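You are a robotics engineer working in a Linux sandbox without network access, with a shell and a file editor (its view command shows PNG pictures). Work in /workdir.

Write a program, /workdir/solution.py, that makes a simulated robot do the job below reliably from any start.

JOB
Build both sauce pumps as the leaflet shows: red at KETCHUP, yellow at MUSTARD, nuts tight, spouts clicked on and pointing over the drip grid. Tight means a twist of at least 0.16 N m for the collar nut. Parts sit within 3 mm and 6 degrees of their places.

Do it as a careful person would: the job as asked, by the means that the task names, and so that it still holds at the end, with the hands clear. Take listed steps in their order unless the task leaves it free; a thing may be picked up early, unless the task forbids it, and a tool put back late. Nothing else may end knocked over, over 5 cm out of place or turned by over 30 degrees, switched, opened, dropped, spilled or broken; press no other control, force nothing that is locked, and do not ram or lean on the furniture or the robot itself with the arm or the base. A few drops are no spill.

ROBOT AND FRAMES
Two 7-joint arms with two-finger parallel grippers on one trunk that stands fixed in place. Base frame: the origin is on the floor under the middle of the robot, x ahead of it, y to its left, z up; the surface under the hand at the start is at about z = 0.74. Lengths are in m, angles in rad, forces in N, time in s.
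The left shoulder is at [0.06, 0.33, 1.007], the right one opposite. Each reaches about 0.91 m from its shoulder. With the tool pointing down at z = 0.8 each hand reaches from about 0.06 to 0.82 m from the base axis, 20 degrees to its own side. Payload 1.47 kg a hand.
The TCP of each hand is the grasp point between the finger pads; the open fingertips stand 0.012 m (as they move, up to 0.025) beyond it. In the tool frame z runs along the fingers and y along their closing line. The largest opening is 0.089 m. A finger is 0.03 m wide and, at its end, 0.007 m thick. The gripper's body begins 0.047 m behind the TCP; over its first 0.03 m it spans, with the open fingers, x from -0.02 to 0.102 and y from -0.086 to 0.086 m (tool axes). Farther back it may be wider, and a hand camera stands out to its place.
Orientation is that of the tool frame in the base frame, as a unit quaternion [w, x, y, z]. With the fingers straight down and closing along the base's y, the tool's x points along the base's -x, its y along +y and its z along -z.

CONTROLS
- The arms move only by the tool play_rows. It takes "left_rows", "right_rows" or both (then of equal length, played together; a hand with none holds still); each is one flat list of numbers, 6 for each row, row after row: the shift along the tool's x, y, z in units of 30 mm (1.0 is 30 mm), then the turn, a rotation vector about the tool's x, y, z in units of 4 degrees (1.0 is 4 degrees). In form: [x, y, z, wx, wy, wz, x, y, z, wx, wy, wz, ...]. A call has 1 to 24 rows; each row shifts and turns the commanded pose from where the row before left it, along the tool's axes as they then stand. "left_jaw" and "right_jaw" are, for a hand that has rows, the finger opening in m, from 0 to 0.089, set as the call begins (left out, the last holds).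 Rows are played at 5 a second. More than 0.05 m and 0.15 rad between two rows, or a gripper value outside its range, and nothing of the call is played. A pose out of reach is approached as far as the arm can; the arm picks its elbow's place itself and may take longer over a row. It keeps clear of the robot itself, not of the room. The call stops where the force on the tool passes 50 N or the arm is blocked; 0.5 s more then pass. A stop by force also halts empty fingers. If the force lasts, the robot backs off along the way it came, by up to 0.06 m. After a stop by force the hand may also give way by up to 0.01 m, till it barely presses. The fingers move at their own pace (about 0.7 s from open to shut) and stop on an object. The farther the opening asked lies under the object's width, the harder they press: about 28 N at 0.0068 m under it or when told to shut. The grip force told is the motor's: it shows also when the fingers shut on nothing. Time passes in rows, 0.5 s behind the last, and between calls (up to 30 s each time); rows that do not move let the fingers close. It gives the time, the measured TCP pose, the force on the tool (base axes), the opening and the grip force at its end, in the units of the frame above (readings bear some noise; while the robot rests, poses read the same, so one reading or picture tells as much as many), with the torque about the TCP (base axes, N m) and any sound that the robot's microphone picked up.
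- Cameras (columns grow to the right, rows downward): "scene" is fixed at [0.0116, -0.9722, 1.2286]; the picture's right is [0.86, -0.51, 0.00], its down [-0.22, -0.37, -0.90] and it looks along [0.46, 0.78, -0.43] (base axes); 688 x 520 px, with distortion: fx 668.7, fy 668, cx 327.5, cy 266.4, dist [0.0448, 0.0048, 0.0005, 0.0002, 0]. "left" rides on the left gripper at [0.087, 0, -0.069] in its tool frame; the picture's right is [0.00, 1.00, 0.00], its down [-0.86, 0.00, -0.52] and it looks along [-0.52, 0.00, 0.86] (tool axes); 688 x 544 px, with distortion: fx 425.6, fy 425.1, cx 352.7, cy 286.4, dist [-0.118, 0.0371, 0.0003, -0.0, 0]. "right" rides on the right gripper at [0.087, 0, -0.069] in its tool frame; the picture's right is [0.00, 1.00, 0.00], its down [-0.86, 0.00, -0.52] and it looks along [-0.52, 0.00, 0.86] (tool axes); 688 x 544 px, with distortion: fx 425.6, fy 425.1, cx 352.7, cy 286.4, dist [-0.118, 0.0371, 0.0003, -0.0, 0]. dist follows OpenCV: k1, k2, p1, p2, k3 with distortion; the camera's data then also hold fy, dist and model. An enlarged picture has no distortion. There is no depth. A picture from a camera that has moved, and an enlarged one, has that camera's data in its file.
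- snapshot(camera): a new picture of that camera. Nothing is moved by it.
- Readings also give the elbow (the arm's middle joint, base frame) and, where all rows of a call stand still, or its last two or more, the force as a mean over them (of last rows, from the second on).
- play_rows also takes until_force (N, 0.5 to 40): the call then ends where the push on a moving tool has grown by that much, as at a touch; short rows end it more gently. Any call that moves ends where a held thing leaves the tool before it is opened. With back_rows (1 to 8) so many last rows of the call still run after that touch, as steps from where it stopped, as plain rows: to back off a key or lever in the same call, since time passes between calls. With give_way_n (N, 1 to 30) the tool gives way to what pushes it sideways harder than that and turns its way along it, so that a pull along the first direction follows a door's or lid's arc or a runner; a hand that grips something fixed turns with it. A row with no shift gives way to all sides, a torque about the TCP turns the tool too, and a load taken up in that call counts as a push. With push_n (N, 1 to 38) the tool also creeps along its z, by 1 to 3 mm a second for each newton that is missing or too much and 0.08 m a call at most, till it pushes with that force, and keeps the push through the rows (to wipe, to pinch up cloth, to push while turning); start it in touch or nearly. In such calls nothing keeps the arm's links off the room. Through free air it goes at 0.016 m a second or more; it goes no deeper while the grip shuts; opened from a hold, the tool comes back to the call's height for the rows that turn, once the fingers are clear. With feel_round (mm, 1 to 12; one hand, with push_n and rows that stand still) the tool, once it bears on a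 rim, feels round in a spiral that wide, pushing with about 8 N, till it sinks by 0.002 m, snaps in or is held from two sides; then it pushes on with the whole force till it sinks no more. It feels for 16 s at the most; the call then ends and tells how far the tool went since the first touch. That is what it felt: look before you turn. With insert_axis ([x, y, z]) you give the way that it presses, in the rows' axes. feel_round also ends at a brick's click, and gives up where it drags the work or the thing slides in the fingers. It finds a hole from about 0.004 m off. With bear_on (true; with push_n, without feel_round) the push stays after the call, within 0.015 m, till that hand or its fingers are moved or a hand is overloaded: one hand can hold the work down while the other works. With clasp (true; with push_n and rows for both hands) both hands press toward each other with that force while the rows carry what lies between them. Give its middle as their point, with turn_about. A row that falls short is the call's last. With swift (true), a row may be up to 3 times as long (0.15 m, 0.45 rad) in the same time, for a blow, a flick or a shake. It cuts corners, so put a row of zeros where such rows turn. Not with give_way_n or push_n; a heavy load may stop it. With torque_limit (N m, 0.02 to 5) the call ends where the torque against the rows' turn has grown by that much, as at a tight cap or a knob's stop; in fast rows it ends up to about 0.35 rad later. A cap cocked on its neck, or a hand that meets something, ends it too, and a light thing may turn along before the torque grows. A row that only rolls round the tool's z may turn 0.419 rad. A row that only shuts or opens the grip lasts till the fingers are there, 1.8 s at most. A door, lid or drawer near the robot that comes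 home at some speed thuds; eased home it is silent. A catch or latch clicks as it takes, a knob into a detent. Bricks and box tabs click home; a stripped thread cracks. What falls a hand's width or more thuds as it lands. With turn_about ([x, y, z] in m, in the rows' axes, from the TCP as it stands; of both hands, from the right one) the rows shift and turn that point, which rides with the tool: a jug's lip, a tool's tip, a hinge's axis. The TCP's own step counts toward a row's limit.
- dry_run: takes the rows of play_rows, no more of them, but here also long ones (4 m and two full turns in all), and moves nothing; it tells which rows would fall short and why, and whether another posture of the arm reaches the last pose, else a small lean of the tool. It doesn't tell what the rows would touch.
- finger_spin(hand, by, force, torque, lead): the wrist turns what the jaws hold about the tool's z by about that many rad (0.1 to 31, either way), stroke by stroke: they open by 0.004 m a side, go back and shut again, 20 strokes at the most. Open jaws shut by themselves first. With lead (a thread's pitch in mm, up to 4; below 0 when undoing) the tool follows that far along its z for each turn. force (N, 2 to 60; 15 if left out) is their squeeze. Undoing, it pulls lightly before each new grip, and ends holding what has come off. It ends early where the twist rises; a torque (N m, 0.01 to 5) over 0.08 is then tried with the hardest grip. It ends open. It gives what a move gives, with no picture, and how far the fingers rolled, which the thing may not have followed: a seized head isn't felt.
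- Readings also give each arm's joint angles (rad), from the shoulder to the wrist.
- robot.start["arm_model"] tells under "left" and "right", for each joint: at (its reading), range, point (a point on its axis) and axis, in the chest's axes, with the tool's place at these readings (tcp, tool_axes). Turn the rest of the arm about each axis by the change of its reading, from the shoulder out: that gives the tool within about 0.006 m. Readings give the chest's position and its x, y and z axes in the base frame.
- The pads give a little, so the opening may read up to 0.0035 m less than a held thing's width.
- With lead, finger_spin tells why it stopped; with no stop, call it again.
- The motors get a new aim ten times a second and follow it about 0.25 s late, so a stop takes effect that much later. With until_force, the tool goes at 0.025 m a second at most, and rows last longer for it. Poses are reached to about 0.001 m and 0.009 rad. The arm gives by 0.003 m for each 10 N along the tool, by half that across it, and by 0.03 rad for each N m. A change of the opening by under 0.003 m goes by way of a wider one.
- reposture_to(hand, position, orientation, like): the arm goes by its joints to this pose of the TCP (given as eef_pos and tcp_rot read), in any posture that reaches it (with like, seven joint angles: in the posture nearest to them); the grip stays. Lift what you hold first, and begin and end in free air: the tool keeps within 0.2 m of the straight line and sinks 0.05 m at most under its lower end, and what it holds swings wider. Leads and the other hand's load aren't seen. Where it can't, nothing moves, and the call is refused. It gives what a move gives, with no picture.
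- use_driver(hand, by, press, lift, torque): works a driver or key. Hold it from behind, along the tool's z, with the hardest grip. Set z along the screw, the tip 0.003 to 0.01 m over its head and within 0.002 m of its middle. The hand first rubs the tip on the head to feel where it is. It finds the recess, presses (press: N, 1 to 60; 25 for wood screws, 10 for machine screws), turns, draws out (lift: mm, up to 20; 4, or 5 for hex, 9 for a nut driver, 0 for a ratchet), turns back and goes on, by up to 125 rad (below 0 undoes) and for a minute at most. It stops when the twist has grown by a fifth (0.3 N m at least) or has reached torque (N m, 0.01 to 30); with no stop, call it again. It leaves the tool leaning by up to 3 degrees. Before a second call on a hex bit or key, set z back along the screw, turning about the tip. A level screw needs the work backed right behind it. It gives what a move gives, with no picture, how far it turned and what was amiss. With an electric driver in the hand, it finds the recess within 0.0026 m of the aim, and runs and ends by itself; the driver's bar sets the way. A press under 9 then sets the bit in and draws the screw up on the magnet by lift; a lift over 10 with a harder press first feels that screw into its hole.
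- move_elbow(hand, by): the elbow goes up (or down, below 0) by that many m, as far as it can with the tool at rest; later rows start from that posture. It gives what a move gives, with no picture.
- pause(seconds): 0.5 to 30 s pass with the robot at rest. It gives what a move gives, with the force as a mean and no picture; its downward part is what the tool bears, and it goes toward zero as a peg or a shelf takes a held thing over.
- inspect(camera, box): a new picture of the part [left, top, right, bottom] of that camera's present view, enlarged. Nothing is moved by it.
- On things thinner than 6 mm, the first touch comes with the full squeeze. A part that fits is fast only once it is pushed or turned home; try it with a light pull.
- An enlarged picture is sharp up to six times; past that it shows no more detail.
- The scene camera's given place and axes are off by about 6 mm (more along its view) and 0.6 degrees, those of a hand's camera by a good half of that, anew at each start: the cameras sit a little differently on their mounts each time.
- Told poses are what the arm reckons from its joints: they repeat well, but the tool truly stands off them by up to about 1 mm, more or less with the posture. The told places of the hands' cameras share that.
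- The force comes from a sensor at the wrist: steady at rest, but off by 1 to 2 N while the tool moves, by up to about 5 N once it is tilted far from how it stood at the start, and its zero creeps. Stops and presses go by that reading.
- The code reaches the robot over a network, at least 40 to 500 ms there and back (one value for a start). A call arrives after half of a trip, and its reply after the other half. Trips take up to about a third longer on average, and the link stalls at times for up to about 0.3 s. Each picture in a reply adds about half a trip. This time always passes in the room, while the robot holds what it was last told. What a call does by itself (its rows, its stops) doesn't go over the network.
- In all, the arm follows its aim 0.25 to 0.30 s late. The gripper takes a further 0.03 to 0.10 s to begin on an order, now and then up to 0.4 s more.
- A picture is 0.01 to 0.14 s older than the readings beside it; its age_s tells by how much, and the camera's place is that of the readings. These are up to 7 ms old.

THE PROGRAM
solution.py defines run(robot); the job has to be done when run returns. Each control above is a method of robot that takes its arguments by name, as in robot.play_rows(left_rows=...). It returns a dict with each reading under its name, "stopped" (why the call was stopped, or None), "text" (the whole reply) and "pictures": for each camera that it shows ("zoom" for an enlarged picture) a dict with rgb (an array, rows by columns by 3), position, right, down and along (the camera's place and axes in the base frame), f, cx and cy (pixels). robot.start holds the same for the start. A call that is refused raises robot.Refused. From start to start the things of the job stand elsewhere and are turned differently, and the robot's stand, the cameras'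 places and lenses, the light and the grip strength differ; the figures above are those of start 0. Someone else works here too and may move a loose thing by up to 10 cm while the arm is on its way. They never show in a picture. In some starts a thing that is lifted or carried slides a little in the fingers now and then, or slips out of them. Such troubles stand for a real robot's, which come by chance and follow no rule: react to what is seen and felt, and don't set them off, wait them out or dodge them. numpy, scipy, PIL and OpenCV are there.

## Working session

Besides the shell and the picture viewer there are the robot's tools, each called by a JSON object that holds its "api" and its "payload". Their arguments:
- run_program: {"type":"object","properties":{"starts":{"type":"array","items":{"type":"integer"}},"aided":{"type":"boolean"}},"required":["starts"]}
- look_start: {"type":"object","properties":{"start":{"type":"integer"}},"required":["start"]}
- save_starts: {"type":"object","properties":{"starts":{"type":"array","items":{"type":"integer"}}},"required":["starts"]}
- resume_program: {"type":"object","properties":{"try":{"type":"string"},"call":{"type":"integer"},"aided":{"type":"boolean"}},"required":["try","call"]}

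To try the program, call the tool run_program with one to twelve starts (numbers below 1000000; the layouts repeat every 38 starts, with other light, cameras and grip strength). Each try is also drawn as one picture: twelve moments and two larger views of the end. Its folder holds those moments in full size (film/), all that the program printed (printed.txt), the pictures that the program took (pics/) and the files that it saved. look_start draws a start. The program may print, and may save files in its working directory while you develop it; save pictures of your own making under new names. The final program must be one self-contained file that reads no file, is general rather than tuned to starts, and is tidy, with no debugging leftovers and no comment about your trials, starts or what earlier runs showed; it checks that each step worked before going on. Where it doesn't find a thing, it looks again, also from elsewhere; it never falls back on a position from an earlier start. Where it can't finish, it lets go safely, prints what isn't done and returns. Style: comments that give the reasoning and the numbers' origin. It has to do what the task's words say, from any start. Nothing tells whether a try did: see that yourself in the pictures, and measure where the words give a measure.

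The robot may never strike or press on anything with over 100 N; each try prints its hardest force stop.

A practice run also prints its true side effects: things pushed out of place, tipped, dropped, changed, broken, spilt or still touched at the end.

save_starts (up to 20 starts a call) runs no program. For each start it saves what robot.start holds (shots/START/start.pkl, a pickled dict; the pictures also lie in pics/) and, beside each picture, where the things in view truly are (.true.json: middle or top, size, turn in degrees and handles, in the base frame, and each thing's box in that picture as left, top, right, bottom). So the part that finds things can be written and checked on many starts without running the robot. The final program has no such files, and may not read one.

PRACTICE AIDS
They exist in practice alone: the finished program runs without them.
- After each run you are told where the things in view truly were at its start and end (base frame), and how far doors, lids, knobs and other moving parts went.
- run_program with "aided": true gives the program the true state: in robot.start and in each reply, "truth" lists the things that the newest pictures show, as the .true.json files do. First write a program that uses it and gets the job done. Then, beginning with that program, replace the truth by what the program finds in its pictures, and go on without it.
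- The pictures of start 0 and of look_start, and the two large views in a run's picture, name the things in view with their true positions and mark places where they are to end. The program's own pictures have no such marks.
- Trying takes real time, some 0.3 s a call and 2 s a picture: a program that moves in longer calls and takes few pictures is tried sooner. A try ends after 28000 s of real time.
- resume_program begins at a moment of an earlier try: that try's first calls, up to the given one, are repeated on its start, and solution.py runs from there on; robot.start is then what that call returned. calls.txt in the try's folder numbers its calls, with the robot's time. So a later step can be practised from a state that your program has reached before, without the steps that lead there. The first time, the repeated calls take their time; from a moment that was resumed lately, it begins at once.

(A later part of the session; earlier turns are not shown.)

```bash
cd /workdir; cat src/e2_fallen.py src/g_planner.py
```

```text
# ---------------------------------------------------------------- fallen parts

def all_round(kind, edges=(), flanks=(), skin=(), screens=None, colour=None):
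    """A part's shape with what shows only once it has fallen over."""
    shape = copy(SHAPES[kind])
    shape.edges, shape.flanks, shape.skin = [*shape.edges, *edges], [*shape.flanks, *flanks], [*shape.skin, *skin]
    shape.solids, shape.colour = shape.solids[:screens], colour or shape.colour
    return shape


def coils():
    """The spring's wire: seven turns of 7 mm pitch between two closed ones."""
    turns = np.linspace(0, 9, 300)
    points = (10.85 * level(2 * np.pi * turns) + np.outer(np.interp(turns, [0, 1, 8, 9], [1, 3, 52, 54]), UP)) * MM
    return np.c_[points, unit(np.gradient(points, axis=0))]


FALLEN = {
    'grid': SHAPES['grid'],
    'jar': all_round('jar', [circle(46, 0.5)], skin=[circle(46.4, 30), circle(30, 0)]),
    'lid': all_round('lid', [circle(47.4, 7), circle(42, 0.5), circle(39, 0.5), circle(16.8, 7)],
                     skin=[circle(28, 7)], screens=2, colour='steel'),
    'cylinder': all_round('cylinder', [circle(21, 93.3), circle(5.5, 0)], [drum(16, 99, 110)], [circle(15.4, 30)]),
    'ball': SHAPES['ball'],
    'spring': all_round('spring', [coils()], skin=[coils()], colour='light'),
    'plunger': all_round('plunger', [circle(12, 0.3)], [drum(12, 1, 13)], [circle(12, 7)]),
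    'nut': all_round('nut', [circle(16.5, 0)], [drum(22, 1, 18)]),
    'ring': all_round('ring', [circle(6.6, 0)]),
    'spout': all_round('spout', [circle(6.3, 0)], skin=[line((20, y, 20.25), (75, y, 20.25)) for y in (-4.4, 4.4)]),
}
# Heights over the table at which a part may come to rest: on table or tray, the stand's apron,
# rims and holders, the grid, the stand's top, or a lid.
LEDGES = np.array([2, 10, 14, 26, 66, 110]) * MM


def thinned(rows, count):
    return rows[np.linspace(0, len(rows) - 1, count).astype(int)] if len(rows) else np.zeros((count, 6))


def attitudes(kind, angle):
    """The ways in which a part may lie, about that angle apart."""
    period = PERIOD.get(kind, 2 * np.pi)
    if kind in PERIOD:  # a long part lies nearly level, rolled about its length
        rolls = spread(0.5, 2 * angle) if kind == 'grid' else spread(np.pi, np.pi / 2 / int(0.45 / angle))[1:]
        leans = [(turn([0, pitch, 0]) @ turn([roll, 0, 0]), 1) for pitch in (0, -0.14, 0.14) for roll in rolls]
    else:
        most = {'ball': 0, 'spring': np.pi / 2, 'ring': np.pi / 2}.get(kind, np.pi)  # both ends of these are alike
        leans = [(turn([tilt, 0, 0]), np.sin(tilt)) for tilt in np.linspace(0, most, 2 * int(np.ceil(most / angle / 2)) + 1)]
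    return [turn(yaw * UP) @ lean for lean, share in leans
            for yaw in np.linspace(0, period, int(share * period / angle) + 1, endpoint=False)]


class Searcher:
    """Finds a part in some views, in whatever way it lies."""

    def __init__(self, bench, kind):
        self.bench, self.kind, self.shape = bench, kind, FALLEN[kind]
        self.columns = bench.columns(spare=bench.all('leaflet'))
        # What shows of the part from 500 sides, evenly spread by the golden angle.
        heights = np.linspace(-0.998, 0.998, 500)[:, None]
        self.sides = level(np.arange(500) * 2.39996) * np.sqrt(1 - heights ** 2) + heights * UP
        eyes = self.shape.middle + 0.3 * self.sides
        self.outlines = np.array([thinned(self.shape.outline(Pose(), eye), 80) for eye in eyes])
        if self.shape.colour:
            self.skins = np.array([thinned(self.shape.visible(np.concatenate(self.shape.skin), eye), 20) for eye in eyes])

    def rests(self, pose, slack):
        """Whether, within that slack, the part bears on something and sinks into nothing."""
        middle = pose @ self.shape.middle
        for other in self.bench.all(*FALLEN):
            if apart(other.middle, middle) < 0.06 and (not other.pump or self.kind in (other.kind, 'ball', 'spring')):
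                if self.shape.contains(pose.inverse() @ other.middle) or other.shape.contains(other.pose.inverse() @ middle):
                    return False
        points, floor = pose @ self.shape.cloud, self.bench.floor(pose.p)
        ground = np.where(sideways(points, self.columns) < slack, self.columns[:, 6], floor).max(1, initial=floor)
        sunk = sum(t.shape.contains(t.pose.inverse() @ points, slack).mean() for t in self.bench.all('stand', 'jar'))
        return (points[:, 2] - ground).min() < slack and points[:, 2].min() > floor - slack and sunk < 0.02

    def guesses(self, views, middle, half, fineness):
        """Poses at which the outline fits the merged views, the best first, at most half from a
        middle.  From one attitude to the next, the part's ends move by fineness."""
        shape = self.shape
        step = 0.0024 if shape.reach > 0.04 else 0.0016
        plan = Plan(views, middle - half - shape.reach, middle + half + shape.reach, step, news=True)
        cells = lattice(*[plan.low[k] + step * np.arange(plan.size[k]) for k in (0, 1)], [0]).reshape(*plan.size, 3)
        ground, within = np.zeros(plan.size), (np.abs(cells - middle) < half)[..., :2].all(2)
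        for column in self.columns:
            ground = np.maximum(ground, (column[6] - TABLE) * (sideways(cells, column[None])[..., 0] < 0))
        around = np.ones([2 * int(shape.reach / step) + 1] * 2, np.uint8)
        masks = np.array([cv2.dilate(np.uint8(np.abs(ground - z) < 0.0035), around) & within & (ground < z + 0.03 + shape.reach)
                          for z in LEDGES])
        present, found = masks.any((1, 2)), []
        for R in attitudes(self.kind, fineness / shape.reach) if present.any() else ():
            pose = Pose(-R @ shape.middle, R).at_height(TABLE - (shape.corners @ R[2]).min())
            scores = plan.score(shape, pose, LEDGES[present]) * masks[present]
            best = scores.max(0)
            found += [(best[i, j], pose.shifted(plan.point((i, j), LEDGES[present][scores[:, i, j].argmax()])))
                      for i, j in plan.peaks(best, 60 if self.kind == 'ball' else 6)]
        return [pose for _, pose in sorted(found, key=lambda f: -f[0])]

    def pictures(self, views, size, point):
        """The views with pixels of that size, their edges, and where they show the part's colour."""
        for view in (view.coarsened(min(size, self.shape.reach / 12), point) for view in views):
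            rgb = view.rgb * np.float32(view.balance)
            field, tint = edge_field(rgb, view.clear > 250), self.shape.colour and np.float32(is_colour(self.shape.colour, rgb))
            yield view, field, tint, mottled(np.linalg.norm(field, axis=2), view.pixel(point)) if self.kind == 'ball' else None

    def merits(self, pictures, middles, axes):
        """For many poses at once: how well the outline lies on edges, and the skin on its colour."""
        total, back = np.zeros(len(middles)), axes.transpose(0, 2, 1)
        for view, field, tint, spots in pictures:
            side = (((view.eye - middles)[:, None] @ axes)[:, 0] @ self.sides.T).argmax(1)
            rows = self.outlines[side]
            pixels, normal = view.across(np.concatenate(
                [middles[:, None] + (rows[..., :3] - self.shape.middle) @ back, rows[..., 3:] @ back], 2).reshape(-1, 6))
            seen = cv2.remap(field, pixels.reshape(len(middles), -1, 2).astype(np.float32), None, cv2.INTER_LINEAR)
            total += (seen * doubled(normal[:, 1], normal[:, 0]).reshape(seen.shape)).sum(2).mean(1)
            if self.shape.colour:
                pixels = view.project(middles[:, None] + (self.skins[side][..., :3] - self.shape.middle) @ back)
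                total += 0.5 * (cv2.remap(tint, pixels.astype(np.float32), None, cv2.INTER_LINEAR).mean(1) - 1)
            if spots is not None:
                total += 0.7 * cv2.remap(spots, view.project(middles)[None].astype(np.float32), None, cv2.INTER_LINEAR)[0]
        return total / max(len(pictures), 2)

    def refine(self, views, poses):
        """Let each pose wander to a better one, and go on with the best in ever sharper pictures.
        Gives the last few as (merit, pose)."""
        chance, shape, poses = np.random.default_rng(0), self.shape, poses * (1 + 20 // len(poses))
        middles, axes = np.array([pose @ shape.middle for pose in poses]), np.array([pose.R for pose in poses])
        for step, count, tries in ((0.003, 150, 25), (0.0015, 40, 40), (0.0008, 12, 80), (0.0004, 5, 80)):
            middles, axes, pictures = middles[:count], axes[:count], list(self.pictures(views, 0.6 * step, middles[0]))
            for _ in range(4):
                noise = chance.normal(0, step, (len(middles), tries, 6)) * np.linspace(0, 1, tries)[:, None]
                noise[..., 5] *= 15 if self.kind == 'spring' else 1  # its spin shifts the coils
                spins = Rotation.from_rotvec(noise[..., 3:].reshape(-1, 3) / shape.reach * (self.kind != 'ball'))
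                middles = np.repeat(middles, tries, 0) + noise[..., :3].reshape(-1, 3)
                axes = np.repeat(axes, tries, 0) @ spins.as_matrix()
                merits = self.merits(pictures, middles, axes)
                best = merits.reshape(-1, tries).argmax(1) + np.arange(0, len(merits), tries)
                best = best[np.argsort(-merits[best])]
                middles, axes, merits = middles[best], axes[best], merits[best]
        return [(merit, Pose(middle - R @ shape.middle, R)) for merit, middle, R in zip(merits, middles, axes)]

    def best_of(self, views, poses, count=150, slack=0.004):
        """The best that comes of some poses near one place, as (merit, pose); None if nothing does.
        What fitted as well at the start is not the part that fell since."""
        poses = list(islice((pose for pose in poses if self.rests(pose, 1.5 * slack)), count))
        if poses:
            views = self.bench.views_of(views, np.r_[(poses[0] @ self.shape.middle)[:2], (poses[0] @ self.shape.corners)[:, 2].max()])
        for merit, pose in self.refine(views, poses) if poses and views else ():
            if self.rests(pose, slack):
                middle = pose @ self.shape.middle
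                before = list(self.pictures([view.earlier for view in views if view.earlier], 0.0, middle))
                return merit - max(self.merits(before, middle[None], pose.R[None])[0], 0), pose

    def perched(self, views, place, reach):
        """What comes of upright poses part-way into or onto the pumps within reach of a place."""
        tops = {t.pump: t.pose @ (t.shape.height * UP) for t in sorted(self.bench.all(*FALLEN), key=lambda t: t.middle[2])
                if t.pump and t.kind != 'grid' and self.kind not in ('ball', 'spring', *t.pump.parts)}
        return [self.best_of(views, [Pose(top - depth * UP, turn(yaw * UP)) for depth in np.arange(0, self.shape.height, 0.005)
                                     for yaw in np.arange(0, PERIOD.get(self.kind, 0.1), 0.25)], slack=0.05)
                for top in tops.values() if apart(top, place) < reach]

    def finds(self, views, middle, half, fineness, count):
        """What comes of the guesses at so many places, as (merit, pose), the best first."""
        groups, near = [], min(0.03, 1.5 * self.shape.reach)
        for pose in self.guesses(views, middle, half, fineness):
            group = next((g for g in groups if apart(g[0] @ self.shape.middle, pose @ self.shape.middle) < near), None)
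            if group:
                group.append(pose)
            elif len(groups) < count and self.rests(pose, 0.006) and colour_of(views, self.shape, pose, 0.25):
                groups.append([pose])
        found = [self.best_of(views, group, 600 // count) for group in groups] + self.perched(views, middle, half.max() + 0.01)
        return sorted(filter(None, found), key=lambda f: -f[0])

    def suspects(self, views):
        """The four likeliest places."""
        eyes = np.array([view.eye for view in views])
        found = self.finds(views, (eyes.min(0) + eyes.max(0)) / 2, np.ptp(eyes, axis=0) / 2 + 0.15, 0.012, 20)
        log(f'  suspects {self.kind}', *[f'{m:.2f} {((p @ self.shape.middle) * 1e3).round().tolist()}' for m, p in found[:5]])  #DBG
        yield from (pose @ self.shape.middle for merit, pose in found[:4] if merit > 0.1)

    def identify(self, views, place):
        """The best fit near a place, as (merit, thing)."""
        merit, pose = next(iter(self.finds(views, place, np.full(3, 0.04), 0.006, 4)), (0.0, None))
        colour = pose and colour_of(views, self.shape, pose)
        if not colour or any(twin.colour == colour for twin in self.bench.all(self.kind)):
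            return 0.0, None
        return merit, Thing(self.kind, self.tidied(pose), colour if self.shape.colour == 'sauce' else None)

    def tidied(self, pose):
        """A round part spun so that its y is level, as the pinches have it; a standing one set
        plumb on what bears it."""
        middle = pose @ self.shape.middle
        if self.kind in ('spring', 'ring') and pose.R[2, 2] < 0:  # both ends are alike
            pose = pose.turned(np.pi * pose.R[:, 0], middle)
        if Thing(self.kind, pose).fallen:
            return pose if self.kind in PERIOD else pose @ Pose(R=turn(compass(pose.R[2]) * UP))
        R = turn(pose.yaw * UP)
        pose = Pose(middle - R @ self.shape.middle, R)
        tops = np.r_[self.bench.floor(middle), self.columns[sideways(middle, self.columns) < self.shape.radius, 6]]
        return pose.at_height(max(tops[np.abs(tops - pose.p[2]) < 0.004], default=pose.p[2]))


# ---------------------------------------------------------------- choosing grips

# tips: the fingertips' heights over the part's foot; width: what the jaws read on it;
# openings: to get round it; shifts: how far off the pads' middle it may sit, the last being
# how far a leaning hand takes it toward the fingers' low corner; lean: the most it may be
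# inserted with; headings, offsets: the hand's turn on it, and its axis along the closing line.
# Of each choice the first is the safest.
Grip = namedtuple('Grip', 'tips width openings shifts lean headings offsets', defaults=((0, 7, 11), 0.6, (0.0,), (0,)))
GRIPS = {
    'grid': Grip((9,), 32, (35,), (0, 5), 0.45, (np.pi / 2,)),       # by its three middle slats
    'jar': Grip((78,), 5.7, (30, 18), (0, 4), 0.3, (0.0,), (-43.7, 43.7)),  # by its wall: it is wider than the jaws
    'lid': Grip((12,), 46, (58, 52)),                                # by its neck
    'cylinder': Grip((99.5,), 32, (44, 38)),                         # above its flange
    'ball': Grip((2,), 16, (28, 21), (0, 7, 12)),
    'spring': Grip((35,), 22.5, (34, 29)),
    'plunger': Grip((80,), 12, (28, 20)),
    'nut': Grip((3,), 43.5, (56, 49)),
    'ring': Grip((2,), 22, (34, 27)),
    'spout': Grip((6, 15), 34, (46, 40), (0, 6), 0.45,               # with its tube between the fingers
                  (0.0, np.pi, -0.45, 0.45, np.pi - 0.45, np.pi + 0.45)),
}
TILTS = (0.0, 0.15, -0.15, 0.3, -0.3, 0.45, -0.45, 0.6, -0.6, 0.75, 0.9)
BODY = np.concatenate([solid.cloud() for solid in GRIPPER])
# Where a fallen part can be pinched: a frame across whose z the fingers close, and the width.
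CROSSWISE = turn([0, np.pi / 2, 0])
BARRELS = {
    'lid': [(Pose(), 84), (Pose(0.016 * UP), 46)],
    'cylinder': [(Pose(z * UP), 31) for z in (0.062, 0.04)],
    'spring': [(Pose(z * UP), 22.5) for z in (0.03, 0.042)],
    'plunger': [(Pose(z * UP), 12) for z in (0.062, 0.04, 0.08)],
    'nut': [(Pose(0.0095 * UP), 43.5), (Pose(0.0095 * UP, CROSSWISE), 19)],
    'ring': [(Pose(0.007 * UP), 22), (Pose(0.007 * UP, CROSSWISE), 14)],
    'spout': [(Pose(0.015 * UP), 34), (Pose([0.04, 0, 0.02025], CROSSWISE), 9.3), (Pose(0.015 * UP, CROSSWISE), 30)],
}
# A part that is let go at this lean drops onto its foot: half of the angle at which it would
# topple, and more for the lid, which is a disc.
RIGHTING = {'grid': 0.0, 'jar': 0.3, 'lid': 1.3, 'cylinder': 0.12, 'spring': 0.18, 'plunger': 0.12,
            'nut': 0.6, 'ring': 0.5, 'spout': 0.42}
BACK_OFF = Pose(-0.05 * UP)  # along the tool, till the fingers are clear of such a part

# A place is a part's pose with how far the hand must rise straight up from it.  A route takes
# a part between two places in one grasp (the tool's pose in the part's frame), spun at each.
Place = namedtuple('Place', 'pose rise', defaults=(0.04,))
Route = namedtuple('Route', 'cost hand grasp opening first_spin last_spin')
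Rescue = namedtuple('Rescue', 'hand grasp width opening release')


def spun(angle):
    return Pose(R=turn(angle * UP))


def grasps(kind, tilt):
    """The ways to hold an upright part at this tilt, as (cost, grasp, opening)."""
    grip = GRIPS[kind]
    shifts = [-np.sign(tilt) * grip.shifts[-1]] if tilt else sorted({k * s for s in grip.shifts for k in (-1, 1)})
    for tips, shift, heading, offset, opening in product(grip.tips, shifts, grip.headings, grip.offsets, grip.openings):
        height = tips + (15 + shift * np.sign(tilt)) * abs(np.sin(tilt))  # the finger is 30 mm wide
        R = aim(heading, tilt)
        grasp = Pose(height * MM * UP - R @ [shift * MM, offset * MM, fingertip(grip.width * MM)], R)
        cost = (abs(tilt) + 2 * tilt ** 2 + (0.3 if tilt else 0.05 * abs(shift)) + 0.4 * abs(np.sin(2 * heading))
                + 0.7 * grip.openings.index(opening) + 0.3 * grip.tips.index(tips))
        yield cost, grasp, opening * MM


def pinches(kind):
    """The ways to hold a part that lies anyhow, as (cost, grasp, width, opening)."""
    grip, spins = GRIPS[kind], np.arange(24) * np.pi / 12
    for tilt in TILTS if kind in ('grid', 'jar', 'lid') else ():
        for cost, grasp, opening in grasps(kind, tilt):
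            for spin in spins[::12] if kind == 'grid' else spins:
                yield 0.3 * cost, spun(spin) @ grasp, grip.width * MM, opening
    for rank, (barrel, width) in enumerate(BARRELS.get(kind, ())):
        width, cloud = width * MM, np.r_[SHAPES[kind].cloud, np.concatenate(FALLEN[kind].edges)[:, :3]]
        for spin, pitch, shift, depth in product(spins, spins, (0, -0.006, 0.006, -0.011, 0.011), (0.01, 0.004)):
            R = aim(spin, pitch)
            grasp = barrel @ Pose(-R @ [shift, 0, fingertip(width) - depth], R)
            x, y, z = (grasp.inverse() @ cloud).T  # wider sections must stay clear of the fingers
            if not ((np.abs(x) < 0.0165) & (np.abs(y) > width / 2 + 0.001) & (z < fingertip(width) + 0.001)).any():
                for cost, play in ((0, 0.016), (0.5, 0.008)):
                    yield 0.3 * rank + cost + 30 * (abs(shift) + 0.01 - depth), grasp, width, min(width + play, 0.089)


def tilt_of(tool):
    return np.arccos(np.clip(-tool.R[2, 2], -1, 1))


def releases(kind, grasp):
    """Poses over the origin in which to let a part go, with their costs.  Best is upright, or
    leaning so that the tool stands steeper.  Else on its side or its head, for another grip."""
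    shape, away = SHAPES[kind], unit(grasp.R[:, 2] * [1, 1, 0])
    options = [(share * RIGHTING[kind], 0.0, 0.6 * share ** 2) for share in (0, 0.5, 1)] + [(np.pi, 0.0, 9.0)]
    options += [(RIGHTING[kind], 0.012, 1.0)] if kind == 'lid' else [(np.pi / 2, 0.0, 4.0)]  # on edge, the lid would roll
    for lean, drop, cost in options:
        pose = Pose().turned(lean * np.cross(UP, away), shape.radius * away)
        pose = pose.shifted((drop - (pose @ shape.corners)[:, 2].min()) * UP)
        yield cost + (30 * pose.p[2] if cost == 4.0 else 0), pose


class Planner:
    """Finds poses in which an arm reaches and touches nothing.  Things count as upright
    columns, so where the hand has room it also has room to come straight down."""

    def __init__(self, bench, hands, margin=0.0025):
        self.bench, self.hands, self.margin = bench, hands, margin

    def room(self, hand, opening, part=None, place=None):
        """Gives a function: how near the hand, and what it holds, comes to anything in a pose.
        Working at a thing, the fingers are meant to be near that and the stack that bears it."""
        things = self.bench.things
        tips = [finger_cloud(opening)]
        at = part and Thing(part.kind, place)
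        if at:
            things = [t for t in things if t is not part] + [at]
            near = [t for t in things if t.kind in GRIPS and apart(t.pose.p, at.pose.p) < 0.012]
            tips += [solid.cloud() for solid in finger_solids(opening - 0.012)[::4]]  # they must shut on nothing else
        else:
            near = []
            tips += [hand.hold @ hand.thing.shape.cloud] if hand.thing else []
        tips, table = np.concatenate(tips), [[0, 0, 0, 9, 9, 0, TABLE]]
        columns = np.concatenate([table] + [t.columns() for t in things])
        others = np.concatenate([table] + [t.columns() for t in things if t not in near])
        if at:  # the fingertips may come close to what it rests on
            others = others[others[:, 6] > (place @ at.shape.corners)[:, 2].min() + 0.0022]

        def measure(pose):
            fingers = gap(pose @ tips, others)
            return fingers and min(fingers, gap(pose @ BODY, columns), gap(hand.forearm(pose), columns))
        return measure

    def best_spin(self, hand, thing, place, grasp, opening, limit=np.inf):
        """The cheapest turn of a grasp about the part's axis, as (cost, spin)."""
        options = []
        for spin in np.arange(0, 2 * np.pi - 0.01, PERIOD.get(thing.kind, np.pi / 12)):
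            pose = place.pose @ spun(spin) @ grasp
            top = pose.shifted(place.rise * UP)
            if hand.reaches(pose) and hand.reaches(top):
                stretch = max(hand.stretch(pose), hand.stretch(top))
                tried = sum(np.linalg.norm(p.p - pose.p) < 0.006 and abs(wrap(p.yaw - pose.yaw)) < 0.4 for p in self.bench.blocked)
                options.append((0.1 * abs(hand.roll(pose)) + 15 * max(stretch - 0.59, 0) + 2 * tried, spin, pose))
        best, room = (limit, None), None
        for cost, spin, pose in sorted(options, key=lambda o: o[0]):
            if cost >= best[0]:
                break
            room = room or self.room(hand, opening, thing, place.pose)
            free = room(pose)
            cost += 3 * max(1 - free / 0.012, 0) ** 2
            if free > self.margin and cost < best[0] and hand.posture(pose) is not None:
                best = cost, spin
        return best

    def route(self, thing, start, end, lean=1.0, hands=None):
        """The cheapest route between two places (or from one, with end None); None if none is."""
        ways = [(*way, hand) for tilt in TILTS if abs(tilt) <= lean for way in grasps(thing.kind, tilt)
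                for hand in hands or self.hands]
        best = None
        for cost, grasp, opening, hand in sorted(ways, key=lambda w: w[0]):
            limit, spins = best.cost if best else np.inf, []
            for place in (start, end):
                more, spin = self.best_spin(hand, thing, place, grasp, opening, limit - cost) if place else (0, 0)
                cost, spins = cost + more, spins + [spin]
                if spin is None:
                    break
            else:
                best = Route(cost, hand, grasp, opening, *spins)
        return best

    def admits(self, hand, thing, pose, grasp, opening, margin):
        """Whether the hand can come along its axis onto a part in that pose."""
        way = [pose @ grasp @ Pose(share * BACK_OFF.p) for share in (0, 0.5, 1)]
        return (all(map(hand.reaches, way)) and min(map(self.room(hand, opening, thing, pose), way)) > margin
                and all(hand.posture(tool) is not None for tool in way[::2]))

    def rescue(self, thing):
        """The cheapest way to take a fallen part and let it go at a free spot; None if none is."""
        def clears(tool, opening, floor):
            fingers = np.concatenate([solid.corners() for solid in finger_solids(opening)])
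            return tilt_of(tool) < 1.35 and (tool @ fingers)[:, 2].min() > floor + 0.001 and (tool @ BODY)[:, 2].min() > floor + 0.008

        floor, options = (thing.pose @ thing.shape.corners)[:, 2].min(), []
        for cost, grasp, width, opening in pinches(thing.kind):
            tool = thing.pose @ grasp
            if tilt_of(tool) < 1.35 and abs(tool.R[2, 1]) < 0.6 and clears(tool, opening, floor):
                cost += tilt_of(tool) ** 2 + 2 * abs(tool.R[2, 1])
                ends = [(cost + more + 0.7 * tilt_of(pose @ grasp) ** 2, grasp, width, opening, pose)
                        for more, pose in releases(thing.kind, grasp) if clears(pose @ grasp, opening, 0)]
                options += sorted(ends, key=lambda o: o[0])[:2]
        spots = list(islice(self.spots(thing, thing.pose.p, yaws=np.arange(12) * np.pi / 6), 240))
        columns, failures = self.bench.columns(spare=[thing]), Counter()
        for cost, grasp, width, opening, release in sorted(options, key=lambda o: o[0]):
            for hand in sorted(self.hands, key=lambda h: apart(h.shoulder, thing.pose.p)):
                manner = hand, round(tilt_of(release @ grasp), 1), round(release.R[2, 2], 1)  # like ways fail alike
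                if failures[manner] < 3 and self.admits(hand, thing, thing.pose, grasp, opening, self.margin):
                    for pose in (spot.pose @ release for spot in spots):
                        if (abs(hand.roll(pose @ grasp)) < 1.2 and sideways(pose @ thing.shape.cloud, columns).min() > 0.008
                                and self.admits(hand, thing, pose, grasp, opening, 0.007)):
                            log(f'  rescue {thing} cost {cost:.2f} {hand.side} w{width * 1e3:.0f}/{opening * 1e3:.0f} tool', thing.pose @ grasp, '->', pose @ grasp, 'part', pose)  #DBG
                            return Rescue(hand, grasp, width, opening, pose)
                    failures[manner] += 1

    def can_take(self, thing):
        return self.rescue(thing) if thing.fallen else self.route(thing, Place(thing.pose), None)

    def blocker(self, thing):
        """The loose neighbour without which a hand could get at the part, if there is one."""
        loose = [t for t in self.bench.all(*GRIPS) if not t.pump and not t.fallen and t is not thing]
        for other in sorted(loose, key=lambda t: apart(t.pose.p, thing.pose.p))[:4]:
            without = Planner(Bench(t for t in self.bench.things if t is not other), self.hands)
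            if without.can_take(thing) and self.can_take(other):
                return other

    def spots(self, thing, toward, yaws=None):
        """Free places to set a thing down, the handiest first.  All that lies between the
        things on the table is table too."""
        feet = [t.pose @ t.shape.corners for t in self.bench.all('tray', 'stand')] + [[t.pose.p] for t in self.bench.things]
        hull = cv2.convexHull(np.concatenate(feet)[:, :2].astype(np.float32))
        points = lattice(np.arange(0.25, 0.85, 0.02), np.arange(-0.6, 0.6, 0.02), [TABLE])
        points = points[[cv2.pointPolygonTest(hull, tuple(p[:2]), True) > thing.shape.radius + 0.015 for p in points]]
        columns = self.bench.columns(spare=[thing])
        free = sideways(points, columns) - thing.shape.radius
        elbow_room = free[:, columns[:, 6] > TABLE + 0.03].min(1, initial=0.08)
        cost = apart(points, thing.pose.p) + apart(points, toward) - 4 * elbow_room - 4 * free.min(1, initial=0.025)
        chosen = []
        for i in np.argsort(cost):
            if free[i].min() > 0.01 and all(apart(points[i], other) > 0.05 for other in chosen):
                chosen.append(points[i])
                for yaw in np.arange(0, PERIOD.get(thing.kind, 0.1), np.pi / 4) if yaws is None else yaws:
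                    pose = Pose(points[i]).at_height(self.bench.floor(points[i])) @ spun(yaw)
                    if sideways(pose @ thing.shape.cloud, columns).min() > 0.008:
                        yield Place(pose)

    def relay(self, thing, end, later):
        """A spot and the route to it, from where the planner later can take the part to its end."""
        best = None
        for count, spot in enumerate(self.spots(thing, end.pose.p) if self.can_take(thing) else ()):
            first = self.route(thing, Place(thing.pose), spot)
            second = first and later.route(thing, spot, end, GRIPS[thing.kind].lean)
            if second and (not best or first.cost + second.cost < best[0]):
                best = first.cost + second.cost, spot, first
            if count > (8 if best else 40):
                break
        return best
```

```bash
cd /workdir; cat src/f_hand.py
```

```text
# ---------------------------------------------------------------- the hands

# Palm, body, motor, camera, its bracket and the wrist, in the tool frame; from the task's
# figures and from pictures of one hand taken by the other.
GRIPPER = [block((-22, 22), (-53, 53), (-77, -47)), block((-34, 34), (-52, 52), (-150, -77)),
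           block((-60, -28), (-22, 22), (-124, -78)), block((68, 104), (-22, 22), (-92, -47)),
           block((35, 80), (-12, 12), (-130, -80)), drum(50, -290, -150)]
UPPER_ARM, FOREARM, WRIST, WRIST_OFFSET = 0.298, 0.350, 0.2468, 0.076  # from the arm model
REACH = UPPER_ARM + FOREARM - 0.010  # a straight arm follows its rows badly
MAX_ROLL = 2.75                      # the last joint stops at 3.05 rad


def between(a, b, step=0.04):
    """Poses along the straight way from a to b, each within one row's limit of the last."""
    spin = rotvec(b.R @ a.R.T)
    count = int(max(np.linalg.norm(b.p - a.p) / step, np.linalg.norm(spin) / 0.13)) + 1
    return [Pose(a.p + (b.p - a.p) * s, turn(spin * s) @ a.R) for s in np.arange(1, count + 1) / count]


class Hand:
    """One arm with its gripper and its camera.  pose is the measured, target the commanded one."""

    def __init__(self, robot, side):
        self.robot, self.side = robot, side
        model, chest = robot.start['arm_model'][side], np.array(robot.start['chest position'])
        self.model_joints, self.limits = np.array(model['at']), np.array(model['range'])
        self.model_pose = Pose(model['tcp'] + chest, np.array(model['tool_axes']).T)
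        self.pivots, self.axes = model['point'] + chest, np.array(model['axis'])
        self.shoulder = self.pivots[0]
        self.thing = self.hold = None  # what it holds, and that thing's pose in the tool frame
        self.held_width = 0.0          # the jaws' reading on it
        self.likeness = None           # that thing's edges as they showed when it was gripped
        self.jolted = False            # whether it has been pressed on something since
        self.clicked = False           # whether a snap has been heard
        self.read(robot.start)
        self.target = self.pose
        self.mount = np.zeros(6)
        self.lens = View(robot.start['pictures'][side], self.mount)
        self.camera_seat = self.pose.inverse() @ self.lens.told

    def read(self, reply):
        position, quaternion, force, moment, self.width, joints = (reply[f'{self.side}_{name}'] for name in (
            'eef_pos', 'tcp_rot', 'force', 'moment', 'gripper_width', 'joint angles'))
        self.pose = Pose(position, Rotation.from_quat(np.roll(quaternion, -1)).as_matrix())
        self.force, self.moment, self.joints = np.array(force), np.array(moment), np.array(joints)
        self.stopped = reply.get('stopped')
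        self.clicked |= 'heard: snap' in reply.get('text', '')

    def call(self, control, target=None, **arguments):
        try:
            reply = getattr(self.robot, control)(**arguments)
        except self.robot.Refused as refusal:
            CALLS[0] += 1; log('REFUSED', control, refusal)  #DBG
            raise Refusal(f'the {self.side} arm refused a move: {refusal}') from refusal
        self.read(reply)
        self.target = target or self.target
        lagging = np.linalg.norm(self.pose.p - self.target.p) > 0.0025 and 'push_n' not in arguments
        if self.stopped or lagging:
            self.target = self.pose
        trace(self, control, arguments, reply)  #DBG
        if self.has_lost_hold():
            raise Slip(f'the {self.thing} slipped out of the fingers')
        return reply

    def has_lost_hold(self):
        return self.thing and self.width < max(self.held_width / 2, self.held_width - 0.005)

    def pads(self):
        """The frame in the middle of the pads' ends, where they hold a part."""
        return self.pose @ Pose((fingertip(self.width) - 0.005) * UP)

    def torque_about(self, point, idle_force, idle_moment):
        """The torque about a point that has come on the tool since those readings."""
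        return self.moment - idle_moment + np.cross(self.pose.p - point, self.force - idle_force)

    # What the arm can do.

    def forward(self, joints):
        """The tool's pose, and the joints' pivots and axes, at these joint angles."""
        moved, pivots, axes = Pose(), [], []
        for pivot, axis, angle in zip(self.pivots, self.axes, joints - self.model_joints):
            pivots.append(moved @ pivot)
            axes.append(moved.R @ axis)
            moved = moved @ Pose().turned(axis * angle, pivot)
        return moved @ self.model_pose, np.array(pivots), np.array(axes)

    def bearing(self, point):
        return compass(point - self.shoulder)

    def roll(self, pose):
        """About where the last joint stands in that pose."""
        return wrap(self.bearing(pose @ (-WRIST * UP)) - pose.yaw)

    def wrist(self, pose):
        """Where the forearm ends: beside the tool's axis, on the shoulder's side."""
        point, axis = pose @ (-WRIST * UP), pose.R[:, 2]
        back = self.shoulder - point
        return point + WRIST_OFFSET * unit(back - (back @ axis) * axis)

    def stretch(self, pose):
        return np.linalg.norm(self.wrist(pose) - self.shoulder)

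    def reaches(self, pose):
        ahead = pose @ (-WRIST * UP) - self.shoulder
        return (self.stretch(pose) < REACH and abs(self.roll(pose)) < MAX_ROLL
                and np.hypot(ahead[0], ahead[1]) > 0.2 and ahead[0] > 0.1)  # nearer, the elbow is fully bent

    def drawn_in(self, pose):
        """The pose, moved toward the shoulder as far as the arm's reach demands."""
        for _ in range(3):
            pose = pose.shifted(-max(self.stretch(pose) - REACH, 0) * level(self.bearing(self.wrist(pose))))
        return pose

    def posture(self, pose, like=None):
        """Joint angles for a pose, near like or else with the elbow straight up; None if there are none."""
        sense, free = self.axes[0, 2], [0, 1, 3, 4, 5, 6]
        joints = np.array([sense * self.bearing(self.wrist(pose)), 0, 0, 2.0, 0, 1.1, sense * self.roll(pose)] if like is None else like)
        for _ in range(40):
            now, pivots, axes = self.forward(joints)
            miss = np.r_[pose.p - now.p, 0.3 * rotvec(pose.R @ now.R.T)]
            if np.linalg.norm(miss) < 2e-4:
                return joints if (np.abs(joints - self.limits.mean(1)) < np.ptp(self.limits, axis=1) / 2).all() else None
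            J = np.c_[np.cross(axes, now.p - pivots), 0.3 * axes][free].T
            change = J.T @ np.linalg.solve(J @ J.T + 1e-4 * np.eye(6), miss)
            joints[free] += change / max(1.0, np.abs(change).max() / 0.4)
        return None

    def forearm(self, pose):
        """Points along the underside of the forearm, which is about 0.1 m thick."""
        wrist = self.wrist(pose)
        back, length = unit(self.shoulder - wrist), np.linalg.norm(self.shoulder - wrist)
        cosine = min((FOREARM ** 2 + length ** 2 - UPPER_ARM ** 2) / (2 * FOREARM * length), 1.0)
        side = unit(np.cross(back, UP))
        along = turn(np.arccos(cosine) * side) @ back
        belly = [0.055 * (np.sin(a) * side - np.cos(a) * UP) for a in np.linspace(-1.5, 1.5, 7)]
        return (wrist + np.arange(-0.03, 0.25, 0.02)[:, None, None] * along + belly).reshape(-1, 3)

    # Moves.

    def follow(self, poses, jaw=None, still=1, **options):
        """Play the poses as rows, then so many rows at rest."""
        poses = poses + (poses or [self.target])[-1:] * still
        if jaw is not None:
            options[f'{self.side}_jaw'] = float(jaw)
        for first in range(0, len(poses), 24):
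            batch = poses[first:first + 24]
            steps = [a.inverse() @ b for a, b in zip([self.target] + batch, batch)]
            rows = np.ravel([np.r_[s.p / 0.03, rotvec(s.R) / np.radians(4)] for s in steps])
            self.call('play_rows', batch[-1], **{f'{self.side}_rows': rows.tolist()}, **options)
            if self.stopped:
                break

    def move(self, pose, jaw=None):
        """A straight move through free air."""
        for _ in range(2):
            self.follow([self.drawn_in(p) for p in between(self.target, pose)], jaw)
            if not self.stopped:
                return
            if 'left the tool' not in self.stopped:  # that is also told of a thing merely pressed on
                break
        raise Setback(f'the {self.side} hand was stopped: {self.stopped}')

    def lower(self, pose, force=4.0, gently=0.0):
        """Straight to that pose, or to a touch.  The force reads up to 2 N off in motion.  The arm
        stops 0.3 s late, so it covers the first stretch, gently, at only 5 mm a second."""
        start, way = self.target, unit(pose.p - self.target.p)
        slow = np.arange(0.001, min(gently, np.linalg.norm(pose.p - start.p)), 0.001)
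        poses = [start] + [start.shifted(s * way) for s in slow]
        self.follow(poses[1:] + between(poses[-1], pose, 0.005), until_force=force)
        if self.stopped:
            self.target = Pose(self.pose.p, pose.R)
        return bool(self.stopped)

    def stir(self, middle):
        """Spiral inward.  That draws a loose ring round the held part to the spiral's middle,
        if the play between the two is 1 to 2.5 mm."""
        spiral = np.linspace(0.0027, 0.001, 36)[:, None] * level(np.arange(36) * np.pi / 6)
        self.follow([middle] + [middle.shifted(s) for s in spiral] + [middle], still=4)

    def aimed(self, pose):
        """The pose to ask for, so that the held part's foot comes where that pose would put it.
        The arm lands about 0.3 mm off anew with each move, but keeps a lean of up to 9 mrad."""
        return pose.shifted((self.target.R - self.pose.R) @ self.hold.p)

    def swing(self, pose):
        """By the joints; where the arm refuses that, along the same way by rows."""
        joints = self.posture(pose)
        if joints is None:
            raise Setback(f'the {self.side} arm has no posture for its way')
        try:
            self.call('reposture_to', pose, hand=self.side, position=pose.p.tolist(), like=joints.tolist(),
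                      orientation=np.roll(Rotation.from_matrix(pose.R).as_quat(), 1).tolist())
        except Refusal:
            way = [self.target] + [self.forward(q)[0] for q in np.linspace(self.joints, joints, 12)[1:-1]] + [pose]
            self.follow(sum((between(a, b) for a, b in zip(way, way[1:])), []))
        if self.stopped and 'left the tool' not in self.stopped:
            raise Setback(f'the {self.side} hand was stopped: {self.stopped}')

    def set_jaw(self, opening):
        self.follow([], opening, still=4)

    # Pictures.

    def lens_at(self, pose):
        """The camera as it would stand with the tool in that pose."""
        self.lens.told = pose @ self.camera_seat
        self.lens.remount(self.mount)
        return self.lens

    def look(self, points=None):
        """A picture; enlarged round these points if there are any."""
        self.call('pause', seconds=0.5)  # a picture may be 0.14 s older than its camera's pose
        if points is None:
            picture = self.robot.snapshot(camera=self.side)['pictures'][self.side]
        else:
            size, pixels = np.array(self.lens.rgb.shape[1::-1]), self.lens_at(self.pose).project(points)
            low, high = np.clip([pixels.min(0), pixels.max(0)], 0, size)
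            least = 0.00018 / self.lens.pixel(points.mean(0))  # finer pixels show more than the shapes know
            half = size / 2 * np.clip(((high - low) / size).max(), min(least, 1), 1)
            middle = np.clip((low + high) / 2, half, size - half)
            box = [int(round(b)) for b in np.r_[middle - half, middle + half]]
            picture = self.robot.inspect(camera=self.side, box=box)['pictures']['zoom']
        view = View(picture, self.mount)
        view.cover(finger_solids(self.width), self.pose)
        CALLS[0] += 1; keep(self, view, picture); self.call('pause', seconds=0.5) if TRUTH and points is not None else 0  #DBG
        return view
```

```bash
cd /workdir; cat src/h_work.py
```

```text
# ---------------------------------------------------------------- getting about and looking

class Worker:
    """Moves the hands over the bench, and keeps what is known of the bench up to date."""

    def __init__(self, robot):
        self.hands = [Hand(robot, 'right'), Hand(robot, 'left')]
        self.bench = Bench()
        self.planner = Planner(self.bench, self.hands)
        self.close_planner = Planner(self.bench, self.hands, 0.0)  # the last resort; the force guard makes it safe
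        self.parked = []
        self.first_views = []
        self.misses = []  # where the fingers did not find what the pictures showed

    def park(self, hand):
        """High up at its own side, out of the other arm's way."""
        if hand not in self.parked:
            side = np.sign(hand.shoulder[1])
            self.travel(hand, Pose([0.27, 0.58 * side, 1.13], aim(0.9 * side)))
            self.parked.append(hand)

    def go(self, hand, goal, jaw=None):
        """To a pose in free air, once the other hand is out of the way."""
        for other in self.hands:
            if other is not hand:
                self.park(other)
        self.parked = [other for other in self.parked if other is not hand]
        self.travel(hand, goal, jaw)

    def travel(self, hand, goal, jaw=None):
        """Straight if the way is short and clear; else over everything by the joints, and down.
        A part is carried in short legs, each no higher than it has to be."""
        room, way = self.planner.room(hand, max(hand.width, jaw or 0)), between(hand.target, goal, 0.015)
        short = apart(hand.pose.p, goal.p) < 0.15 and abs(hand.roll(goal) - hand.roll(hand.pose)) < 0.7
        if not short or min(map(room, way)) < min(room(hand.pose), room(goal), 0.015) - 0.002:
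            last = hand.posture(hand.drawn_in(goal))
            if hand.thing and last is not None:
                for joints in np.linspace(hand.joints, last, 2 + int(apart(hand.pose.p, goal.p) / 0.15))[1:-1]:
                    self.hop(hand, hand.forward(joints)[0].at_height(hand.target.p[2]), room)
            self.hop(hand, goal, room)
        if np.linalg.norm(hand.target.p - goal.p) > 1e-4 or short or jaw:
            hand.move(goal, jaw)

    def hop(self, hand, goal, room):
        """Up to the lowest height from which the swing to over the goal is clear, and across.
        The joints don't keep quite in step, so a wide swing may sag, by 0.05 m at the most."""
        shares = np.linspace(0, 1, 25)
        for z in np.arange(min(hand.pose.p[2], goal.p[2]), 1.3, 0.015):
            start, end = (hand.drawn_in(p.at_height(max(z, p.p[2]))) for p in (hand.target, goal))
            first, last = hand.posture(start, hand.joints), hand.posture(end)
            if last is None:
                continue
            first = hand.joints if first is None else first
            sags = min(0.02 * np.abs(last - first)[:6].max(), 0.05) * np.sqrt(np.abs(np.sin(np.pi * shares)))
            if all(room(hand.forward(first + share * (last - first))[0].shifted(-sag * UP)) > 0.028 for share, sag in zip(shares, sags)):
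                if start.p[2] > hand.pose.p[2] + 0.002:
                    hand.move(start)
                return hand.swing(end)
        raise Setback(f'the {hand.side} hand finds no clear way')

    def overlook(self, hand, eye, tilt=CAMERA_TILT, points=None):
        """A picture from about there, in a list that is empty if the camera can't get there."""
        room = self.planner.room(hand, hand.width)
        for z in np.arange(eye[2], 1.3, 0.04):
            for lean in (tilt, 0.35, 0.15):  # near the shoulder the wrist needs the room
                R = aim(hand.bearing(eye), lean)
                pose = hand.drawn_in(Pose(np.r_[eye[:2], z] - R @ CAMERA, R)).shifted(-0.001 * level(hand.bearing(eye)))
                if hand.reaches(pose) and room(pose) > 0.028:
                    self.go(hand, pose)
                    return [hand.look(points)]
        return []

    def survey(self, hand, height=0.45, rows=3):
        """Overlapping pictures of the hand's half of the table.  From 0.45 m the fingers
        clear everything, the leaflet included, and every spot shows in two or more."""
        ys = (-0.62, -0.14) if hand.side == 'right' else (0.5, 0.06)
        xs, views = np.linspace(0.36, 0.76, rows), []
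        if hand.width < 0.08:
            self.go(hand, hand.target, 0.089)  # open fingers hide the least
        for column, y in enumerate(np.linspace(*ys, rows)):
            for x in xs[::-1] if column % 2 else xs:
                views += self.overlook(hand, np.array([x, y, TABLE + height]))
        return views

    def look_round(self, place, half=None):
        """Pictures of a place from four sides, enlarged to half on either side of it if given.
        An arm gets its camera round a place up to 0.72 m from its shoulder."""
        hand = min(self.hands, key=lambda h: max(apart(h.shoulder, place), 0.6) + 0.03 * (h in self.parked))
        ahead, short, views = level(hand.bearing(place)), max(apart(hand.shoulder, place) - 0.72, 0), []
        points = half and place + lattice([-half, half], [-half, half], [0])
        for along, across in ((1, 1), (1, -1), (-1, -1), (-1, 1)):
            beyond = 0.075 * along - short
            eye = place + beyond * ahead + 0.085 * across * np.cross(UP, ahead) + 0.26 * UP
            views += self.overlook(hand, eye, 0.4 - np.arctan(beyond / 0.26), points)  # the place shows above the fingers
        return views

    def calibrate(self, hand, views):
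        """Look down on the nearest jar from four sides, by rolling the wrist."""
        for jar in sorted(sight_jars(views), key=lambda pose: apart(pose.p, hand.shoulder))[:2]:
            bearing, top, near = hand.bearing(jar.p), jar.p + SHAPES['jar'].height * UP, []
            for tilt in np.arange(0, 0.7, 0.05):
                lean = turn(tilt * np.cross(level(bearing), UP))
                poses = [Pose(top + 0.1 * lean @ UP, lean @ aim(bearing + k * np.pi / 4)) for k in (-3, -1, 1, 3)]
                if hand.stretch(poses[0]) < REACH - 0.008:
                    break
            above = poses[0].shifted(0.12 * UP - 0.06 * level(bearing))
            self.go(hand, above)
            for pose in poses:
                hand.move(pose)
                near.append(hand.look())
            hand.move(Pose(above.p, hand.pose.R))
            around = np.concatenate([view.colours(jar @ SHAPES['jar'].visible(circle(58, 0), view.eye - jar.p)[:, :3])
                                     for view in near])
            jar = jar.at_height(TRAY_FLOOR if is_colour('teal', around).sum() > is_colour('pale', around).sum() else TABLE)
            far = [view for view in views if len(view.colours(top[None])) and apart(view.eye, top) < 0.3]
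            mount, quality = calibrate(near, far, jar)
            log('calibrated', hand.side, jar, (mount * 1e3).round(2), round(quality, 2))  #DBG
            if quality > 0.8:
                hand.mount = mount
                for view in views:
                    view.remount(mount)
                return True
        return False

    def take_stock(self):
        """Survey the table with both hands, calibrate their cameras and find all things."""
        views = []
        for hand in self.hands:
            for _ in range(3):
                own = self.survey(hand)
                self.bench.things = list(filter(None, [find_leaflet(views + own)]))
                if self.calibrate(hand, own):
                    break
            else:
                raise Setback(f'the {hand.side} camera could not be calibrated on a jar')
            views += own
        self.bench.things = list(filter(None, [find_leaflet(views)]))
        self.recognise(views, LARGE)
        self.recognise(views, WANTED, CLEAR)
        self.find(views)
        self.first_views = views

    def recognise(self, views, kinds, least=0.45, extra=0):
        """Add the missing things of these kinds that the views show upright, and give them."""
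        eyes, added = np.array([view.eye for view in views]), []
        corners = eyes.min(0) - 0.2, eyes.max(0) + 0.2
        coarse, fine = Plan(views, *corners, 0.0024), Plan(views, *corners, 0.0012)
        for kind in kinds:
            count = WANTED.get(kind, 2) - len(self.bench.all(kind))
            if count > 0:
                added += self.bench.detect(coarse if kind in LARGE else fine, kind, count + extra, least)
        for thing in added: log('found', thing, thing.pose, versus(thing))  #DBG
        return added

    def review(self, views):
        """Follow what has been nudged, and forget the parts that no longer stand where they did."""
        for thing in [t for t in self.bench.all('tray', *FALLEN) if not t.pump]:
            if not thing.fallen and (pose := self.bench.refit(views, thing)):
                thing.pose = pose
            else:
                self.bench.things.remove(thing)
        self.recognise(views, ['tray'])
        if not any(self.bench.refit(views, stand) for stand in self.bench.all('stand')):
            known, self.bench.things = self.bench.things, self.bench.all('leaflet')
            found, self.bench.things = self.recognise(views, ['stand']), known
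            if not self.bench.all('stand'):
                self.bench.things += found
            elif found:
                self.shift_stand(found[0].pose)

    @property
    def stand(self):
        return self.bench.all('stand')[0]

    def shift_stand(self, pose):
        """The stand stands loose, and all that is built goes where it goes."""
        change = pose @ self.stand.pose.inverse()
        for thing in [self.stand] + [t for t in self.bench.things if t.pump]:
            thing.pose = change @ thing.pose

    def examine(self, kind, places):
        """Look closely for a part at these places; add the best find, and tell whether there is one.
        Parts earn merits of 0.35 to 0.8, the large ones more; look-alikes seldom over 0.4."""
        searcher, best = Searcher(self.bench, kind), (0.43 if kind in ('grid', 'jar', 'lid') else 0.28, None)
        for place in places:
            views = self.look_round(place, SHAPES[kind].reach + 0.03)
            for view in views: SHOTS[[s['call'] for s in SHOTS].index(view.number)].update(what='examine', kind=kind, place=place, truth=list(TRUTH))  #DBG
            note(); checkpoint(self)  #DBG
            merit, thing = searcher.identify(views, place)
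            log(f'  examined {kind} c{CALLS[0]} {merit:.2f}', *((thing, thing.pose, f'{thing.pose.R[2, 2]:.2f}', versus(thing)) if thing else ()))  #DBG
            if thing:
                merit -= 0.1 * sum(apart(thing.middle, miss) < 0.02 for miss in self.misses)
                best = max(best, (merit, thing), key=lambda found: found[0])
            if best[0] > 0.5:
                break
        self.bench.things += filter(None, best[1:])
        return best[1] is not None

    def find(self, views):
        """Examine the places where the views may show a missing part."""
        for kind in FALLEN if views else ():
            while kind in self.bench.missing():
                standing = self.recognise(views, [kind], extra=2)
                self.bench.things = [t for t in self.bench.things if t not in standing]
                if not self.examine(kind, chain((t.middle for t in standing), Searcher(self.bench, kind).suspects(views))):
                    break

    def search(self, near=None):
        """Look for what is missing: for news since the first survey, then round where it was
        last and round the stand, then everywhere from lower down."""
        views = sum((self.survey(hand) for hand in sorted(self.hands, key=self.parked.count)), [])
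        for view in views:
            view.earlier = next((old for old in self.first_views if np.linalg.norm(old.eye - view.eye) < 0.004), None)
        log('SEARCH', [v.number for v in views], sum(v.earlier is not None for v in views)); checkpoint(self)  #DBG
        self.review(views)
        self.find(views)
        for place in [t.middle for t in self.bench.all('stand')] + ([] if near is None else [np.r_[near[:2], TABLE + 0.03]]):
            if self.bench.missing():
                self.find(self.look_round(place))
        for hand in self.hands:
            if self.bench.missing():
                self.find(self.survey(hand, 0.3, 4))

    def vantage(self, hand, R, focus, shape, pose):
        """A pose, with the axes R if it can be, from which most of a shape shows, from near by."""
        room, options = self.planner.room(hand, hand.width), []
        screens = finger_solids(hand.width)
        if hand.thing:
            screens += [Solid(hand.hold @ s.pose, s.half + 0.002, s.is_round) for s in hand.thing.shape.solids]
        whole = sum(map(len, shape.edges)) or 80
        for handicap, axes in ((0.0, R), (0.25, aim(hand.bearing(focus), 0.4))):
            for ahead, aside, distance in lattice([0.0, 0.02, 0.045], [0, -0.03, 0.03], [0.07, 0.1, 0.13, 0.17, 0.22]):
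                tool = Pose(focus - axes @ [ahead, aside, distance], axes)
                if hand.reaches(tool) and room(tool) > 0.015:
                    lens = hand.lens_at(tool)
                    points = shape.outline(pose, lens.eye)[:, :3]
                    pixels = lens.project(points)
                    shown = ((pixels > 15) & (pixels < np.array(lens.rgb.shape[1::-1]) - 15)).all(1)
                    for screen in screens:
                        shown &= ~screen.hides(tool.inverse() @ points, CAMERA)
                    options.append((shown.sum() / whole - 1.5 * distance - 5 * abs(aside) - handicap, tool))
        if not options:
            raise Setback(f'the {hand.side} hand has no room to look')
        return max(options, key=lambda option: option[0])[1]

    def measure(self, hand, thing, R, focus=None):
        """Look at a thing from close by and update its pose.  Tells whether it was there."""
        focus = thing.pose @ (thing.shape.height * UP) if focus is None else focus
        shape = self.bench.as_seen(thing, focus)
        self.go(hand, self.vantage(hand, R, focus, shape, thing.pose))
        outline = shape.outline(thing.pose, hand.lens_at(hand.pose).eye)[:, :3]
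        view = hand.look((outline[:, None] + lattice([-0.01, 0.01], [-0.01, 0.01], [0])).reshape(-1, 3))
        if hand.thing:
            view.cover(hand.thing.shape.solids, hand.pose @ hand.hold, 0.004)
        pose = thing.pose
        # Round parts are searched finely throughout: their rims lie close enough to be mixed up.
        for half, step in ((0.0075, 0.0015), (0.0016, 0.0004)) if thing.kind in PERIOD else ((0.0075, 0.0003),):
            yaws = spread(half / 0.08, step / 0.08) if thing.kind in PERIOD else [0.0]
            shifts = lattice(spread(half, step), spread(half, step), [0])
            pose = scan([view], shape, [pose.turned(yaw * UP, focus) for yaw in yaws], shifts, step)
        if thing.kind == 'spout':  # from afar, its thin tube tells its turn only to about 0.3 rad
            pose = scan([view], shape, [pose.turned(yaw * UP, focus) for yaw in spread(0.4, 0.006)], np.zeros((1, 3)), 0.0005)
        leeway = [0.01, 0.01, 0, 0, 0, 0.1 * (thing.kind in PERIOD)]
        pose, (share,) = fit([view], shape, right_slat([view], pose) if thing.kind == 'grid' else pose, leeway, Pose(focus))
        colour = colour_of([view], shape, pose, 0.3)
        log(f'  measure {thing} c{view.number} share {share:.2f} {colour}', pose, 'moved', ((pose.p - thing.pose.p) * 1e3).round(1), versus(thing, pose)); note(kind=thing.kind, pose=pose, before=thing.pose, what='measure', share=share)  #DBG
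        if LENIENT and (off := truth_off(thing, thing.pose)) is not None and np.linalg.norm(off[:2]) < 0.008 and abs(off[2]) < 0.003 and (share < 0.45 or not colour or np.linalg.norm(truth_off(thing, pose)[:2]) > 0.0028):  #DBG
            log('  LENIENT', off * 1e3); thing.pose = thing.pose.shifted(off * [1, 1, 0] + [-0.0004, 0.0008, 0]); return True  #DBG
        if share < 0.45 or not colour or thing.colour not in (None, colour):
            return False
        thing.pose = pose
        return True

    def look_at_held(self, hand):
        before = hand.pose @ hand.hold
        return hand.look(np.concatenate([before @ solid.corners(0.008) for solid in hand.thing.shape.solids]))

    def memorise(self, hand):
        """Note how the part looks in the fingers while its pose is still known.  The ball's
        mirror images and the spring's like coils would mislead, and their seats forgive a slide."""
        if hand.thing.kind not in ('ball', 'spring'):
            view, shape, known = self.look_at_held(hand), hand.thing.shape, hand.pose @ hand.hold
            pose, share = fit_held(view, shape, known, hand.pads())
            log(f'  ref {hand.thing} c{view.number} share {share:.2f}'); note(kind=hand.thing.kind, pose=pose, before=known, what='ref', share=share)  #DBG
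            if share > 0.4:
                hand.likeness = Likeness(view, shape, pose, known)

    def gauge(self, hand):
        """Follow a slide in the fingers, and tell of it.  Under 1.5 mm the grip is the surer."""
        if hand.likeness and len(hand.likeness.rows) > 20:
            view, before, corners = self.look_at_held(hand), hand.pose @ hand.hold, hand.thing.shape.corners
            pose, share = hand.likeness.locate(view, before, hand.pads(), hand.jolted)
            log(f'  held {hand.thing} c{view.number} share {share:.2f} foot', ((pose.p - before.p) * 1e3).round(1), 'turn', np.degrees(rotvec(pose.R @ before.R.T)).round(1), 'fit', versus(hand.thing, pose), 'dead', versus(hand.thing, before)); note(kind=hand.thing.kind, pose=pose, before=before, what='gauge', share=share)  #DBG
            if share > 0.45 and np.abs(pose @ corners - before @ corners).max() > 0.0015:
                hand.hold = hand.pose.inverse() @ pose
                return True
        return False
```

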